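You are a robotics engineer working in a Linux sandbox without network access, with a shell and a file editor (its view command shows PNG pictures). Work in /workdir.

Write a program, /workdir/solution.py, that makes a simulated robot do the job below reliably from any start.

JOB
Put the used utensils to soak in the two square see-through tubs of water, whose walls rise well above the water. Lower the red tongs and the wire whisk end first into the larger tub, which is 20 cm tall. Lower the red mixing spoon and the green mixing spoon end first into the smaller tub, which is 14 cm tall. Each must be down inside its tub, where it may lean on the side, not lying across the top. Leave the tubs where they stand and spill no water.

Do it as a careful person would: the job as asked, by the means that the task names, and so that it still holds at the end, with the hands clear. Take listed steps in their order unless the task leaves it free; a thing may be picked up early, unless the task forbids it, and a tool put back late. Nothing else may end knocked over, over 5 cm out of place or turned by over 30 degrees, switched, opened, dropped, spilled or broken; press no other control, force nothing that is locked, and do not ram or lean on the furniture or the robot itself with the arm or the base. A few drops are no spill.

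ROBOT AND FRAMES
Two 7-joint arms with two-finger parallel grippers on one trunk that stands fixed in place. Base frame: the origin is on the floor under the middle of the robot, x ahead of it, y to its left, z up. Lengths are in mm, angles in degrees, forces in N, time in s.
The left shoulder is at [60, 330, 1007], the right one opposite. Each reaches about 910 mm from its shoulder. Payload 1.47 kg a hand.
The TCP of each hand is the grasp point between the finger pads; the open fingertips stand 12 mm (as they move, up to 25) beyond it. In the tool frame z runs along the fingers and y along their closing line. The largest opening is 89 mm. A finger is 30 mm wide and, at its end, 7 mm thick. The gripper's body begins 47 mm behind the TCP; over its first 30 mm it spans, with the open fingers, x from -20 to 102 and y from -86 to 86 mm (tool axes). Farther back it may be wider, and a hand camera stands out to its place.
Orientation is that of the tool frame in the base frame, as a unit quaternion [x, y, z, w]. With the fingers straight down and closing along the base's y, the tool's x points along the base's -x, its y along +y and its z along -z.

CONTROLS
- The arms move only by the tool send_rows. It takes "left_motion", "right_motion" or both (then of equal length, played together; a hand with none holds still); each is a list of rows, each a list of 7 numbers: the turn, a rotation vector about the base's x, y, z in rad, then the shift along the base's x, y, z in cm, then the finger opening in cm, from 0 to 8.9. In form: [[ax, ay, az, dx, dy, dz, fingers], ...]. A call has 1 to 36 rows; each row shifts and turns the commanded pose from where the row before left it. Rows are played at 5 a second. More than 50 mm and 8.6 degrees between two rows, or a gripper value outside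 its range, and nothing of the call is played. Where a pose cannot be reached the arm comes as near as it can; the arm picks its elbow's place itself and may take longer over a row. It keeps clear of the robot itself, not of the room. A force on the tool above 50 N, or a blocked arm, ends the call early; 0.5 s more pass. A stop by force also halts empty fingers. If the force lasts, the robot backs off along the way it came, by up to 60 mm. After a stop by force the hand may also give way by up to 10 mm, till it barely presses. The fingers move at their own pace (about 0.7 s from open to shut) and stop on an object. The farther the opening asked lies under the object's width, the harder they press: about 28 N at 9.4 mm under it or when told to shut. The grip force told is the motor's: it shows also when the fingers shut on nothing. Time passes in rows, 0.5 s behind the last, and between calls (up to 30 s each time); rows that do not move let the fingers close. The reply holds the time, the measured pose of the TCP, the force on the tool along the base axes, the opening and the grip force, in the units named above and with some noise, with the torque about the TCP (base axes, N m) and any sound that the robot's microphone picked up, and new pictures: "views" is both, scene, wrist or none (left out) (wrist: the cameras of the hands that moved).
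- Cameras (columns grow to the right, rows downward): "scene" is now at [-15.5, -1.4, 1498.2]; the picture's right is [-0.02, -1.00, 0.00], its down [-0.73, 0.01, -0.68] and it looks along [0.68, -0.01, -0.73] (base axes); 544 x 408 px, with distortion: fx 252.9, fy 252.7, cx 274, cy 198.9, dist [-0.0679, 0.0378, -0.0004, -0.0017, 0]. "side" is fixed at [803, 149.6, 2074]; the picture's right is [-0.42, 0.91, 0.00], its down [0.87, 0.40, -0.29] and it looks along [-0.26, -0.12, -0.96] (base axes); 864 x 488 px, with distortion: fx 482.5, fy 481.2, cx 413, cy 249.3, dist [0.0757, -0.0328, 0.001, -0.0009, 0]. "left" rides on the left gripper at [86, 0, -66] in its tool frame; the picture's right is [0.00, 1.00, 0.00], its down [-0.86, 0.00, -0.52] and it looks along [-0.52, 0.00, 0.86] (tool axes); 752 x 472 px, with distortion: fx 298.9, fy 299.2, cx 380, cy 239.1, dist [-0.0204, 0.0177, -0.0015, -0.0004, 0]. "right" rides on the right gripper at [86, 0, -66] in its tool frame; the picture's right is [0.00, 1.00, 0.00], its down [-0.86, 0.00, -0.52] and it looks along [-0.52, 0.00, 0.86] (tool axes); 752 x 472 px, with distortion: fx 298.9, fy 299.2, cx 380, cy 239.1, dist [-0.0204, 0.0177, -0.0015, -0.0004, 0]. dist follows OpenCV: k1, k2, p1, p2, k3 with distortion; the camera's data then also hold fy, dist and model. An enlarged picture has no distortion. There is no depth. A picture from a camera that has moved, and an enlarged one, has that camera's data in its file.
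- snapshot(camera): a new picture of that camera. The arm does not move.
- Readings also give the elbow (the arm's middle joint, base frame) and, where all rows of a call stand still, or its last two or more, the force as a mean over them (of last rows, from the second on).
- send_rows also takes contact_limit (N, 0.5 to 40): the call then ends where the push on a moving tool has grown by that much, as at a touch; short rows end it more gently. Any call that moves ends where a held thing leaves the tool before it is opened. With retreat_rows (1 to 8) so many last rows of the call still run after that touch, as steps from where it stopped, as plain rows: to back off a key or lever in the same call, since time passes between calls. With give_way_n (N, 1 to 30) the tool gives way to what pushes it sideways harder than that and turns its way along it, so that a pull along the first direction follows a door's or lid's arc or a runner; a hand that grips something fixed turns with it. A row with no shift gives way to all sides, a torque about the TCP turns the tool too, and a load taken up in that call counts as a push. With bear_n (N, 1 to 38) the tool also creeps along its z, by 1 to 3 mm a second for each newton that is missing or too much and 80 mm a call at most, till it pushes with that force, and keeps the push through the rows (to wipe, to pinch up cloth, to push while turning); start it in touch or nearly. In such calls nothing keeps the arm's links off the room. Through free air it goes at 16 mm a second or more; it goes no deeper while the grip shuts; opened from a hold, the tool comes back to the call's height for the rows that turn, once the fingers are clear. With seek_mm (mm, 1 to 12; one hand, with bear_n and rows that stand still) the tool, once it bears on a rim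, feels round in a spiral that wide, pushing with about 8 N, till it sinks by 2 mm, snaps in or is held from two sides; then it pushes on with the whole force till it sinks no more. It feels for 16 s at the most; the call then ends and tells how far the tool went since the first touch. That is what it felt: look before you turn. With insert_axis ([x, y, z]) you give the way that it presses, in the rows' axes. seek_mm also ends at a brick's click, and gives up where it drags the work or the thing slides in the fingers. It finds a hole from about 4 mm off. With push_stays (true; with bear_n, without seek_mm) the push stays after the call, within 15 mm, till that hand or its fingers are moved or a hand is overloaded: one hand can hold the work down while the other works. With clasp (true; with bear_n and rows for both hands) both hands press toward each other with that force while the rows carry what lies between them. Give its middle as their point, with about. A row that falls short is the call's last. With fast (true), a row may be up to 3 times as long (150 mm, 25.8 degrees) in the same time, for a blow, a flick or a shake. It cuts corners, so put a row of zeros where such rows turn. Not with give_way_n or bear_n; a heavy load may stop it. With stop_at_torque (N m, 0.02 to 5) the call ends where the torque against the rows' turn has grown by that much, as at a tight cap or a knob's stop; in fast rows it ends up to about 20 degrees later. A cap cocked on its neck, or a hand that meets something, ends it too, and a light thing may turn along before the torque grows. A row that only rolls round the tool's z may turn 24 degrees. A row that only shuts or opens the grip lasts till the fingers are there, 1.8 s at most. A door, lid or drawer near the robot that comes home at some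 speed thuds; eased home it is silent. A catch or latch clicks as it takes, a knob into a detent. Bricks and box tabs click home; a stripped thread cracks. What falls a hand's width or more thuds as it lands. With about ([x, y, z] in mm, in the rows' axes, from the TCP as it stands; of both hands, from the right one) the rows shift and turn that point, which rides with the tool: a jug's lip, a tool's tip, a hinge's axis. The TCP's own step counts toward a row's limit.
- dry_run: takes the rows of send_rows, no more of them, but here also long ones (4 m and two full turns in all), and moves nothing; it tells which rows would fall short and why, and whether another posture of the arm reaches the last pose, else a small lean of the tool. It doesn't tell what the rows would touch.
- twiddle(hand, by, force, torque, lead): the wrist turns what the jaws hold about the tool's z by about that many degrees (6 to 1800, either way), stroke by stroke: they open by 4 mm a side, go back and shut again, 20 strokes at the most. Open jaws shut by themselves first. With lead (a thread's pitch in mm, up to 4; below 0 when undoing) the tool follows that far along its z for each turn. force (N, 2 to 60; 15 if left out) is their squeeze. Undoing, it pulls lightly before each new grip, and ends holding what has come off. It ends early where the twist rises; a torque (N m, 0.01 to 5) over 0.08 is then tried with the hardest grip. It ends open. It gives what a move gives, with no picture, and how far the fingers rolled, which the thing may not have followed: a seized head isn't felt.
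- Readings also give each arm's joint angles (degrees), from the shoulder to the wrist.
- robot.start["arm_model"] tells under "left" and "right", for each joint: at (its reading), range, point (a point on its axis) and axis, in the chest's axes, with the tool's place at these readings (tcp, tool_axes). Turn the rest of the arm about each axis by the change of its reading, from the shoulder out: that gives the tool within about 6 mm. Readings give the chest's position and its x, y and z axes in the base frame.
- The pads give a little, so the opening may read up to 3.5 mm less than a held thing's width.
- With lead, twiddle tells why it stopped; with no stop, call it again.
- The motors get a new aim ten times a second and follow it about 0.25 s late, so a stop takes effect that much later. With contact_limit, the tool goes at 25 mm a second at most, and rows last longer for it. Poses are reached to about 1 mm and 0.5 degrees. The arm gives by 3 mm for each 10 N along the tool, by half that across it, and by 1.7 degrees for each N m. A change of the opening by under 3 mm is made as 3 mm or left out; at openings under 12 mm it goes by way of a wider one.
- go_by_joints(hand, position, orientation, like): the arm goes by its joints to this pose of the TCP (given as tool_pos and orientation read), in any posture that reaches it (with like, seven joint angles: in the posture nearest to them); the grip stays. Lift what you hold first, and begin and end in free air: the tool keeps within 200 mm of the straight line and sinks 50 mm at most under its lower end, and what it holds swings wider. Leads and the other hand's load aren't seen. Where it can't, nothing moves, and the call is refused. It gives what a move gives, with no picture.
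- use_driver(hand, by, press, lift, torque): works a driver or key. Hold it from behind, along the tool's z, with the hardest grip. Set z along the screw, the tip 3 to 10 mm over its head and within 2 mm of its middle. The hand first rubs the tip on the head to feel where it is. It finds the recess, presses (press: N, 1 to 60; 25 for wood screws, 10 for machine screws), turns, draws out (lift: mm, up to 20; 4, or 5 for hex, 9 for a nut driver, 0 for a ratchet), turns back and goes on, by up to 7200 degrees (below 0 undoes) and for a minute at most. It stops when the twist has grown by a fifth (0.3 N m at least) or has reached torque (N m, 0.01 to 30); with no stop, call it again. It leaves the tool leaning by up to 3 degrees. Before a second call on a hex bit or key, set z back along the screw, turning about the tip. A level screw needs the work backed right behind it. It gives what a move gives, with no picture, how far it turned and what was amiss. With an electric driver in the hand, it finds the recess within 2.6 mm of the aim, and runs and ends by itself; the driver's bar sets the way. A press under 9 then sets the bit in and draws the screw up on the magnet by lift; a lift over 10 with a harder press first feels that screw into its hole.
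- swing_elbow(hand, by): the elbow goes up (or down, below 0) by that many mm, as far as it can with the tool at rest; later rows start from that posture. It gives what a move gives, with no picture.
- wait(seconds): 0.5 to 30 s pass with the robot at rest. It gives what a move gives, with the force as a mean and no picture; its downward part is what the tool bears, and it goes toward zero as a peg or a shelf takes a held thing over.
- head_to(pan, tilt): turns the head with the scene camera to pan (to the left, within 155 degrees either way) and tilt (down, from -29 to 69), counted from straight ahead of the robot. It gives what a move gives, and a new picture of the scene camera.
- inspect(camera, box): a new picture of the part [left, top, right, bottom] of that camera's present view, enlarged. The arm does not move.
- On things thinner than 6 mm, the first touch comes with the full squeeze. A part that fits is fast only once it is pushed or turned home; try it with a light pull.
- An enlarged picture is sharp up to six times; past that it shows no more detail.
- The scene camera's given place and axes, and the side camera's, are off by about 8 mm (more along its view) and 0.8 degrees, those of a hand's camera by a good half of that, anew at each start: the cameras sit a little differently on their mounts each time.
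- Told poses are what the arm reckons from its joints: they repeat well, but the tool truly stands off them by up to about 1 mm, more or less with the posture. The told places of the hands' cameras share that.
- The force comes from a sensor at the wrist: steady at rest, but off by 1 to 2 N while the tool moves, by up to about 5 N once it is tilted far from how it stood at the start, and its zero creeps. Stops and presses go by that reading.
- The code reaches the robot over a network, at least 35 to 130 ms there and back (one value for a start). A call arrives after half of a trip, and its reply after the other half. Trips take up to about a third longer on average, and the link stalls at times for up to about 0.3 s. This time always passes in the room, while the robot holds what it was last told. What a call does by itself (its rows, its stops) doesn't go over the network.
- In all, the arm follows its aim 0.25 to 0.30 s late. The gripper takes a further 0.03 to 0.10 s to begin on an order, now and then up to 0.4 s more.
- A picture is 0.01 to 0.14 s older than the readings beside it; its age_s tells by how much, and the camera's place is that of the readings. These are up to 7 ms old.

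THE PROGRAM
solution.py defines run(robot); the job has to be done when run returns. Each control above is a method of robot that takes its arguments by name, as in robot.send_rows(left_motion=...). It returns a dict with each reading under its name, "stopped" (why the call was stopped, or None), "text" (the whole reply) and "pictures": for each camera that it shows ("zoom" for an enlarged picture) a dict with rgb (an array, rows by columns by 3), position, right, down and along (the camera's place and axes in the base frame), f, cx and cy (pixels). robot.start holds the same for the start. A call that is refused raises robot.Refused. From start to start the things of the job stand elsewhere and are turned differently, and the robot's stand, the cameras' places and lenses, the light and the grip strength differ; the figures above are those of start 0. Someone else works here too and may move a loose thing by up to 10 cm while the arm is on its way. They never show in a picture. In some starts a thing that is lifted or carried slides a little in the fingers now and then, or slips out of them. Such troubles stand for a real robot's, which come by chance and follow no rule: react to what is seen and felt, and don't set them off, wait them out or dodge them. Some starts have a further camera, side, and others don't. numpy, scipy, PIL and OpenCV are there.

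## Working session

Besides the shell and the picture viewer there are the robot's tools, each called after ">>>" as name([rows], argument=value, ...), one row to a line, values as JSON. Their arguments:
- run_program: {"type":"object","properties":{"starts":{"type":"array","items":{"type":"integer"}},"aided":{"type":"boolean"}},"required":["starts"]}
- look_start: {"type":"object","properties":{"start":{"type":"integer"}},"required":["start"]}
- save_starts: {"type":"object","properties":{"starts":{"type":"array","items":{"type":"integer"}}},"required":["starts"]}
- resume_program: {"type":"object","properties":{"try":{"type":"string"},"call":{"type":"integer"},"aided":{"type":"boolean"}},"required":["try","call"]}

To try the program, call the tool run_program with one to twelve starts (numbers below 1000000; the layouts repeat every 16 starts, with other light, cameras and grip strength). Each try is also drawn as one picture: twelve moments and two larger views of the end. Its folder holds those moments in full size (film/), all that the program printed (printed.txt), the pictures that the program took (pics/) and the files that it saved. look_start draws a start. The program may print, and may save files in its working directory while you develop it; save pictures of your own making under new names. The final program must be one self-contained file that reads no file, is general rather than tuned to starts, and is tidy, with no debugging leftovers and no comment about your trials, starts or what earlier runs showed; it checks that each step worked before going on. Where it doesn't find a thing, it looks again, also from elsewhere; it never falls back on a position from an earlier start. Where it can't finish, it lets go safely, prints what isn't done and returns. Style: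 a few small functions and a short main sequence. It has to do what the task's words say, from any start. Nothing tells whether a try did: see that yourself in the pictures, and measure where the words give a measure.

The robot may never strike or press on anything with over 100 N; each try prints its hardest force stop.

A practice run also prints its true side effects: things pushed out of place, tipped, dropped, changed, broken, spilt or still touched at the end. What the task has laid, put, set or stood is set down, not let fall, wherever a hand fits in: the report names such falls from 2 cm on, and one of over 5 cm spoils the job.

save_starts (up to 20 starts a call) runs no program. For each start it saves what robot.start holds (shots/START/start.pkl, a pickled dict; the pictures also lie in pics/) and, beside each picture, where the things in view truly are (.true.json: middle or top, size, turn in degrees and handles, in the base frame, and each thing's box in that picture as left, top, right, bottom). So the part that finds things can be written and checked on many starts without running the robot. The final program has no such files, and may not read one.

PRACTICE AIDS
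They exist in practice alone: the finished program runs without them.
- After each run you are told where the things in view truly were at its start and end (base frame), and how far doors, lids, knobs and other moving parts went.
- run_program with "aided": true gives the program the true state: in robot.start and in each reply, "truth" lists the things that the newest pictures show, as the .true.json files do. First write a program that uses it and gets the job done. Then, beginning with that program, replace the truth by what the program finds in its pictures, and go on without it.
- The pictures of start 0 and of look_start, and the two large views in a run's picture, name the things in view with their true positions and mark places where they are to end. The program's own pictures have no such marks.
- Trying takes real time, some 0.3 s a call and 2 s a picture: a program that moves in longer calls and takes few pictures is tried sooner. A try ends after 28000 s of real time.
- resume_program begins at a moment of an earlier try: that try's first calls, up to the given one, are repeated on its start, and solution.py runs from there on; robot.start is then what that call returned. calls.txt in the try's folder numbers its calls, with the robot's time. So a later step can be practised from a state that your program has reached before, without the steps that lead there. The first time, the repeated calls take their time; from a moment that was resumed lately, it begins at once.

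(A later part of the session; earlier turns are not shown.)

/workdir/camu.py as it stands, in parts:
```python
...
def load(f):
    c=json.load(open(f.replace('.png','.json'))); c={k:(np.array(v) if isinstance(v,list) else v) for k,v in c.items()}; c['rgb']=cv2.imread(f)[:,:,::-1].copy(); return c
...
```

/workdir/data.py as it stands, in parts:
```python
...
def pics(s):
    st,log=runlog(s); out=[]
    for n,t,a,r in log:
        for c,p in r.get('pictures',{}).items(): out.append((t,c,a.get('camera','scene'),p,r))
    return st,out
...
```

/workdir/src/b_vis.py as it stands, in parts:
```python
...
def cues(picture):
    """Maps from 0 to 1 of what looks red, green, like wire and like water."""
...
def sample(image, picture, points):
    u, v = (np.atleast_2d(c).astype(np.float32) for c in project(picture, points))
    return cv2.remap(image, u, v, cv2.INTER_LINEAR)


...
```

```bash
cd /workdir && grep -n -B7 -A3 "TROUBLE whisk" runs/007_start41/dbg.txt | cut -c1-330; grep -B3 -A2 "TROUBLE green" runs/007_start35/dbg.txt | cut -c1-400;  grep -B2 "TROUBLE whisk" runs/007_start44/dbg.txt | cut -c1-400; for s in 0 34 35 38 41 44 46 47; do grep -o "w=[0-9.]*/2[0-9.]*\|w=[0-9.]*/3[0-9.]*" runs/007_start$s/dbg.txt | head -3 | tr '\n' ' '; done; grep -B3 -A3 "first stop 110" runs/007_start47/dbg.txt | cut -c1-250
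```

```text
75-#58 go_by_joints left t=92.2 p=[617.7, 88.6, 1364.7] F=[-0.1, 0.2, -1.0] T=[0.0, 0.14, -0.01] w=21.2/27.9 q=[25, 2, -3, 72, 6, 56, 126] dq=7
76-#59 snapshot {'camera': 'left'}
77-    INHAND whisk carried t 92 pivot 112.1 slide 21.3 y -5.6 w 21.2 g [ 5.3 -5.5  6.5]
78-#60 go_by_joints left t=94.3 p=[471.9, 251.1, 1546.1] F=[0.2, -0.1, -1.1] T=[-0.05, 0.21, 0.01] w=21.6/27.9 q=[10, -17, 9, 66, -22, 70, 77] dq=1
79-#61 snapshot {'camera': 'left'}
80-    INHAND whisk carried t 94 pivot 98.4 slide 17.5 y -8.6 w 21.6 g [-5.1 -7.5  4.2]
81-#62 go_by_joints left t=95.3 p=[446.9, 251.9, 1568.4] F=[-15.1, -0.3, 7.8] T=[-0.04, 0.06, -0.04] w=0.0/23.0 q=[9, -18, 10, 64, -22, 71, 76] dq=17 STOP stopped (left hand): the held thing left the tool; the commanded pose is now the measured one heard=thud, thud
82:    TROUBLE whisk stopped
83-#63 send_rows left t=97.8 p=[473.5, 248.9, 1543.8] F=[0.3, 0.1, 0.1] T=[-0.01, 0.01, -0.02] w=52.1/0.1 q=[9, -17, 10, 66, -22, 70, 76]
84-#64 send_rows left t=99.0 p=[474.7, 249.3, 1591.6] F=[0.2, -0.3, 0.2] T=[0.01, 0.03, 0.04] w=52.1/0.1 q=[12, 6, 24, 24, -38, 91, 73]
85-#65 go_by_joints left t=101.0 p=[533.8, 292.5, 1376.4] F=[0.2, 0.5, 0.1] T=[-0.05, 0.02, -0.03] w=52.1/0.0 q=[-13, 6, 18, 46, 1, 103, 14] dq=3
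#151 snapshot {'camera': 'right'}
    INHAND green spoon carried t 205 pivot 0.8 slide -0.4 y -1.3 w 23.2 g [-9.6 -1.9  2.2]
#152 go_by_joints right t=206.5 p=[877.9, -292.5, 1328.0] F=[-3.3, 3.5, 3.1] T=[-0.18, 0.17, -0.47] w=0.0/22.5 q=[-5, 45, 7, 36, 67, 33, -55] dq=20 STOP stopped (right hand): the held thing left the tool; the commanded pose is now the measured one heard=thud
    TROUBLE green spoon stopped
#153 send_rows right t=208.2 p=[884.0, -297.8, 1314.4] F=[-1.0, 0.1, -0.5] T=[0.04, -0.07, -0.1] w=52.0/0.0 q=[-6, 46, 7, 36, 68, 33, -55]
#154 send_rows right t=209.8 p=[883.6, -297.4, 1332.1] F=[-0.7, 0.5, -0.9] T=[0.07, -0.11, -0.14] w=52.0/0.0 q=[-6, 56, 14, 18, 49, 36, -41]
    release 0.4408596199707011
#65 go_by_joints left t=94.6 p=[731.0, 442.0, 1380.0] F=[6.7, 1.6, -10.0] T=[0.12, -0.29, 0.02] w=0.0/22.6 q=[-4, 21, -4, 46, -7, 61, 14] dq=18 STOP stopped (left hand): the held thing left the tool; the commanded pose is now the measured one heard=thud
    TROUBLE whisk stopped
w=16.0/28.2 w=15.5/27.7 w=16.0/27.8 w=15.9/28.3 w=15.9/27.7 w=15.9/27.0 w=16.0/27.9 w=16.0/27.9 w=16.0/28.0 w=16.0/20.7 w=16.0/21.0 w=16.0/20.9 w=16.0/28.1 w=16.0/27.5 w=16.0/27.9 w=16.0/27.6 w=16.0/27.5 w=16.0/27.3 w=16.0/25.0 w=16.0/24.9 w=16.0/25.2 w=15.6/27.7 w=15.6/27.2 w=15.6/28.0 #139 inspect {'camera': 'scene', 'box': [227, 103, 364, 206]}
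#140 inspect {'camera': 'left', 'box': [195, 108, 445, 265]}
#141 send_rows right t=208.2 p=[854.8, -117.5, 1166.5] F=[0.3, 0.8, -1.0] T=[-0.07, -0.02, -0.12] w=22.4/27.8 q=[20, 37, -8, 66, 4, 14, 25] STOP stopped in row 3 (right hand): the force on the tool changed by as much as was asked; the commanded pose 
    first stop 110.54782140290172
#142 snapshot {'camera': 'right'}
    INHAND green spoon down t 208 pivot 2.4 slide 2.0 y 1.5 w 22.4 g [-8.2  3.6  4.5]
    down [  0.3  -0.2 110.5]
```

```bash
cd /workdir && cat > kp.py <<'EOF'
import pickle,cv2,numpy as np,glob
def keep(s,r='007'): return pickle.load(open(f'runs/{r}_start{s}/keep.pkl','rb'))
def mont(ims,out,cols,w):
    ims=[cv2.resize(i,(w,int(w*0.68)),interpolation=cv2.INTER_AREA) if i.ndim==3 else cv2.resize(np.dstack([(i.clip(0,1)*255).astype(np.uint8)]*3),(w,int(w*.68)),interpolation=cv2.INTER_AREA) for i in ims]
    while len(ims)%cols: ims.append(ims[0]*0)
    cv2.imwrite(out,np.vstack([np.hstack(ims[i:i+cols]) for i in range(0,len(ims),cols)])[:,:,::-1])
EOF
python3 - <<'EOF'
from kp import *
ims=[]
for s in (35,46,47):
    st,K=keep(s); 
    z={(t,c):r for t,c,r in K}
    ims+=[z['whisk hover','left']['pictures']['left']['rgb'],z['whisk hover zoom','scene']['pictures']['zoom']['rgb'],z['whisk hover zoom','right']['pictures']['zoom']['rgb']]
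ims+=[z['whisk ref','right']['pictures']['right']['rgb'],z['red spoon hover zoom','scene']['pictures']['zoom']['rgb'],z['red spoon hover zoom','left']['pictures']['zoom']['rgb']]
mont(ims,'my/a.png',3,620)
EOF
```

```text
(no output)
```

View /workdir/my/a.png

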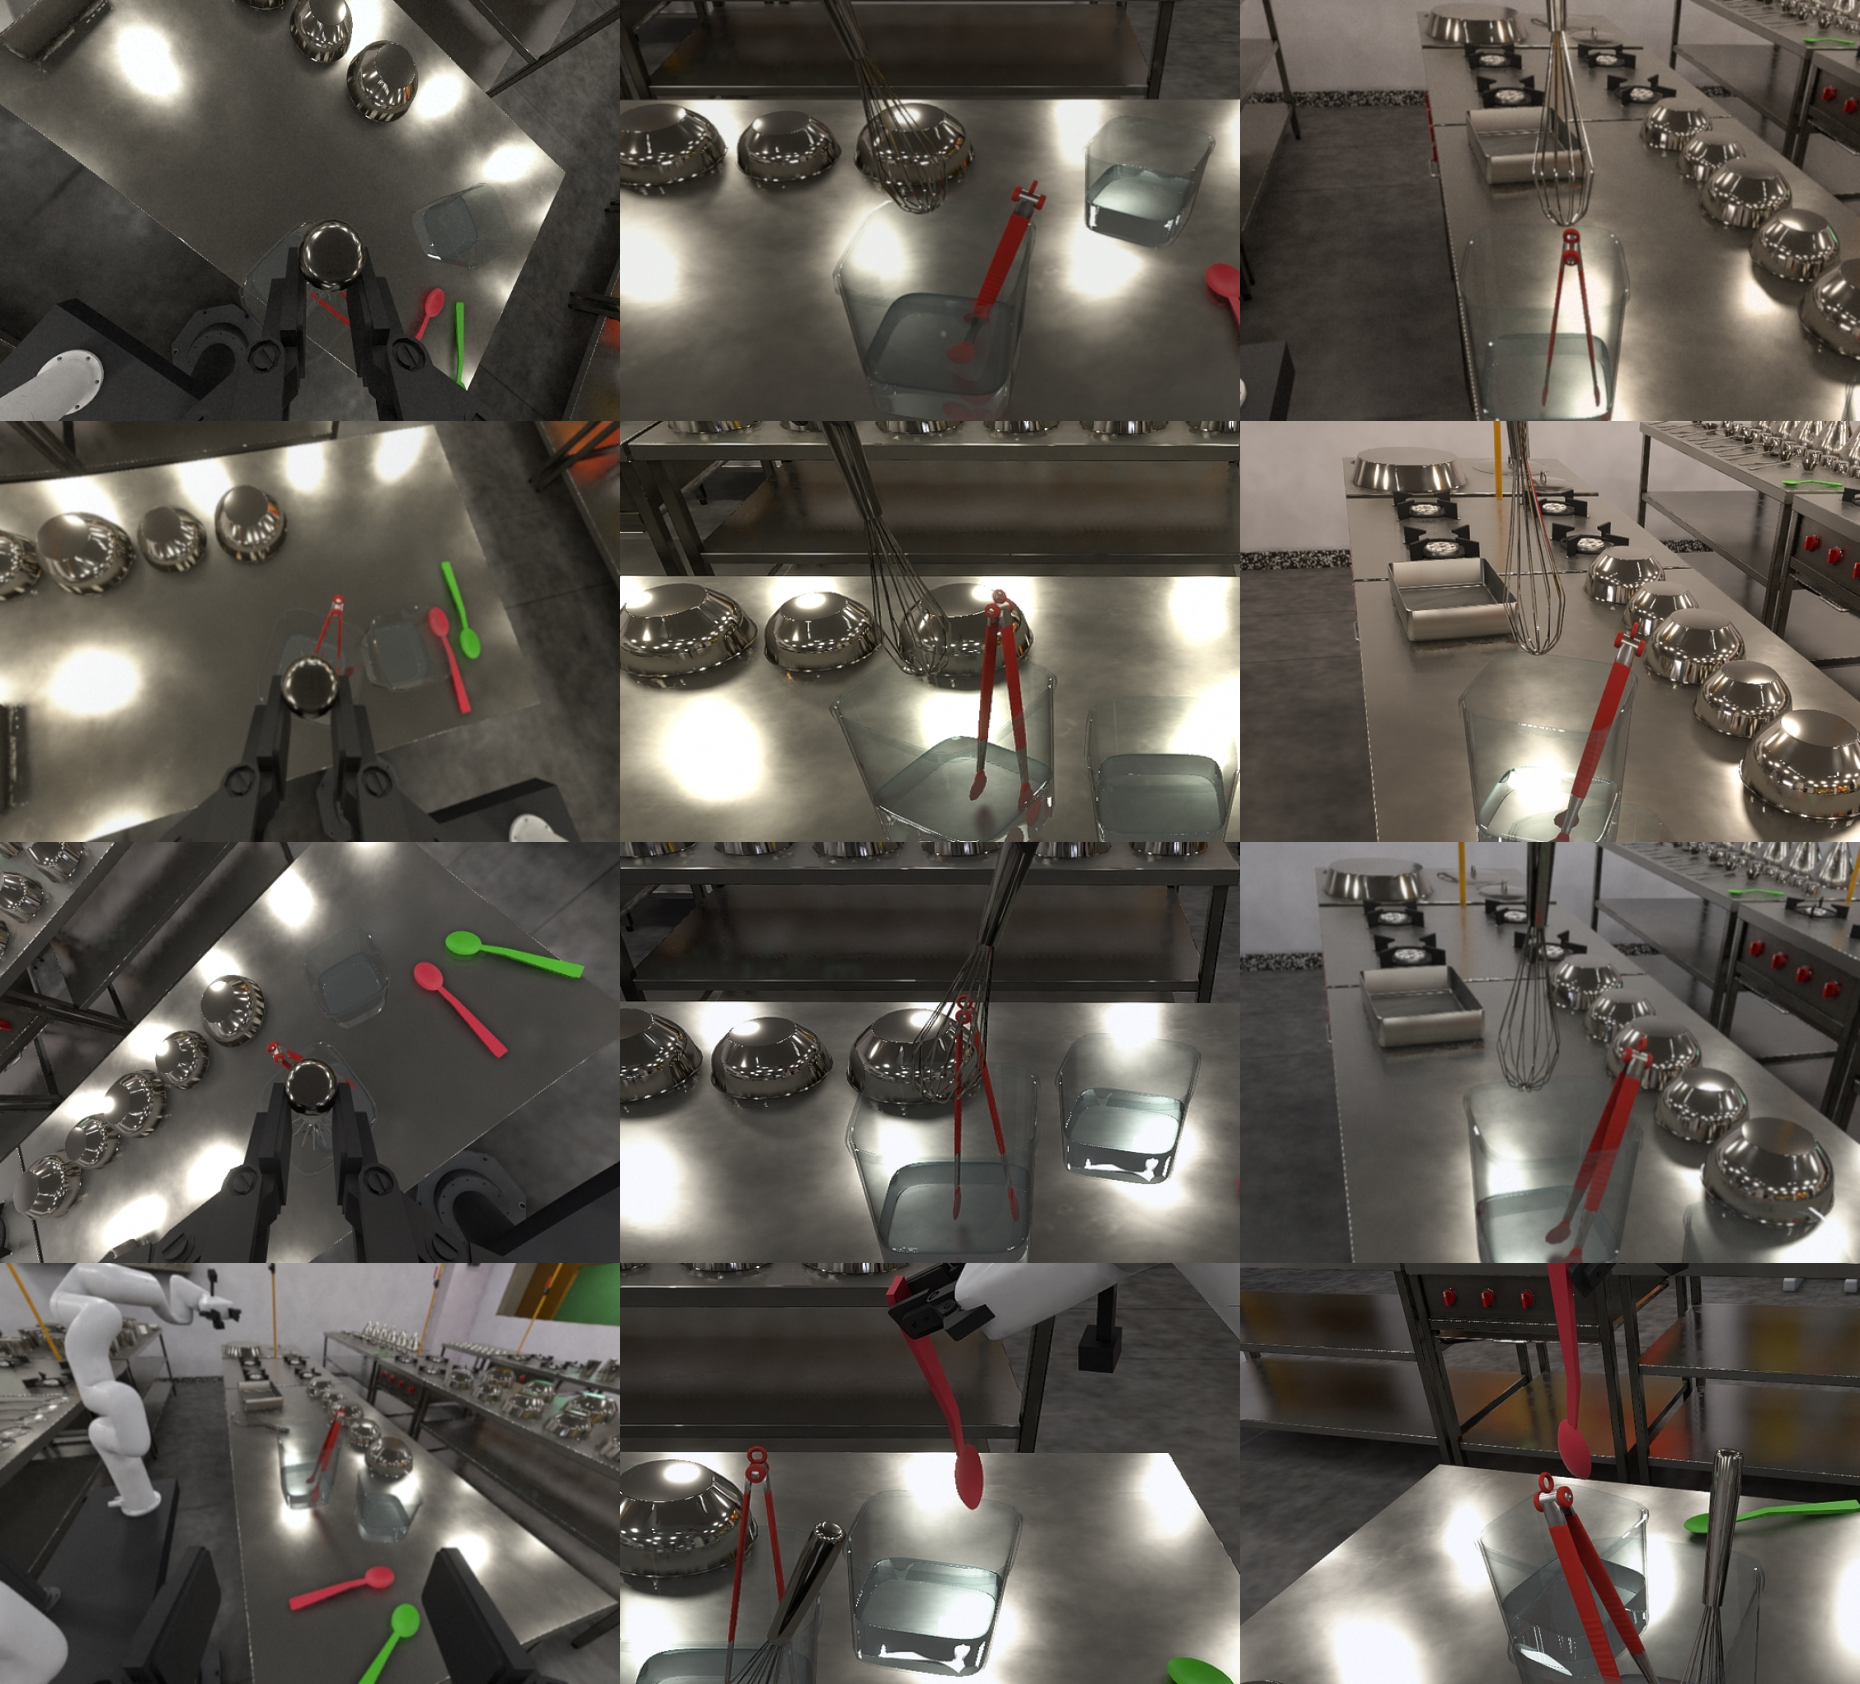

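```bash
cd /workdir && cat > t4.py <<'EOF'
from t2 import *
from kp import mont
x,y=np.meshgrid(np.arange(1150,300,-3.),np.arange(1000,-650,-3.),indexing='ij')
def rect(img,p,z): return sample(img,p,np.dstack([x,y,0*x+z]))
ims=[]
for s in map(int,sys.argv[1:]):
    st,P=pics(s); V=[p for t,c,cam,p,r in P if t=='survey' and c!='zoom']; Z=[p for t,c,cam,p,r in P if t=='scene']
    for p in V[:3]+Z[:1]: ims.append(rect(p['rgb'],p,860))
    for p in V[:3]+Z[:1]:
        c=cues(p); ims.append((np.dstack([np.maximum(rect(c['red'],p,872),rect(c['green'],p,872)),rect(c['wire'],p,880)*.6,rect(c['water'],p,910)])*255).astype(np.uint8))
ims=[np.vstack([i,np.zeros((90,i.shape[1],3),np.uint8)]) for i in ims]
mont(ims,'my/a.png',4,480)
EOF
python3 t4.py 20 17 24
```

```text
(no output)
```

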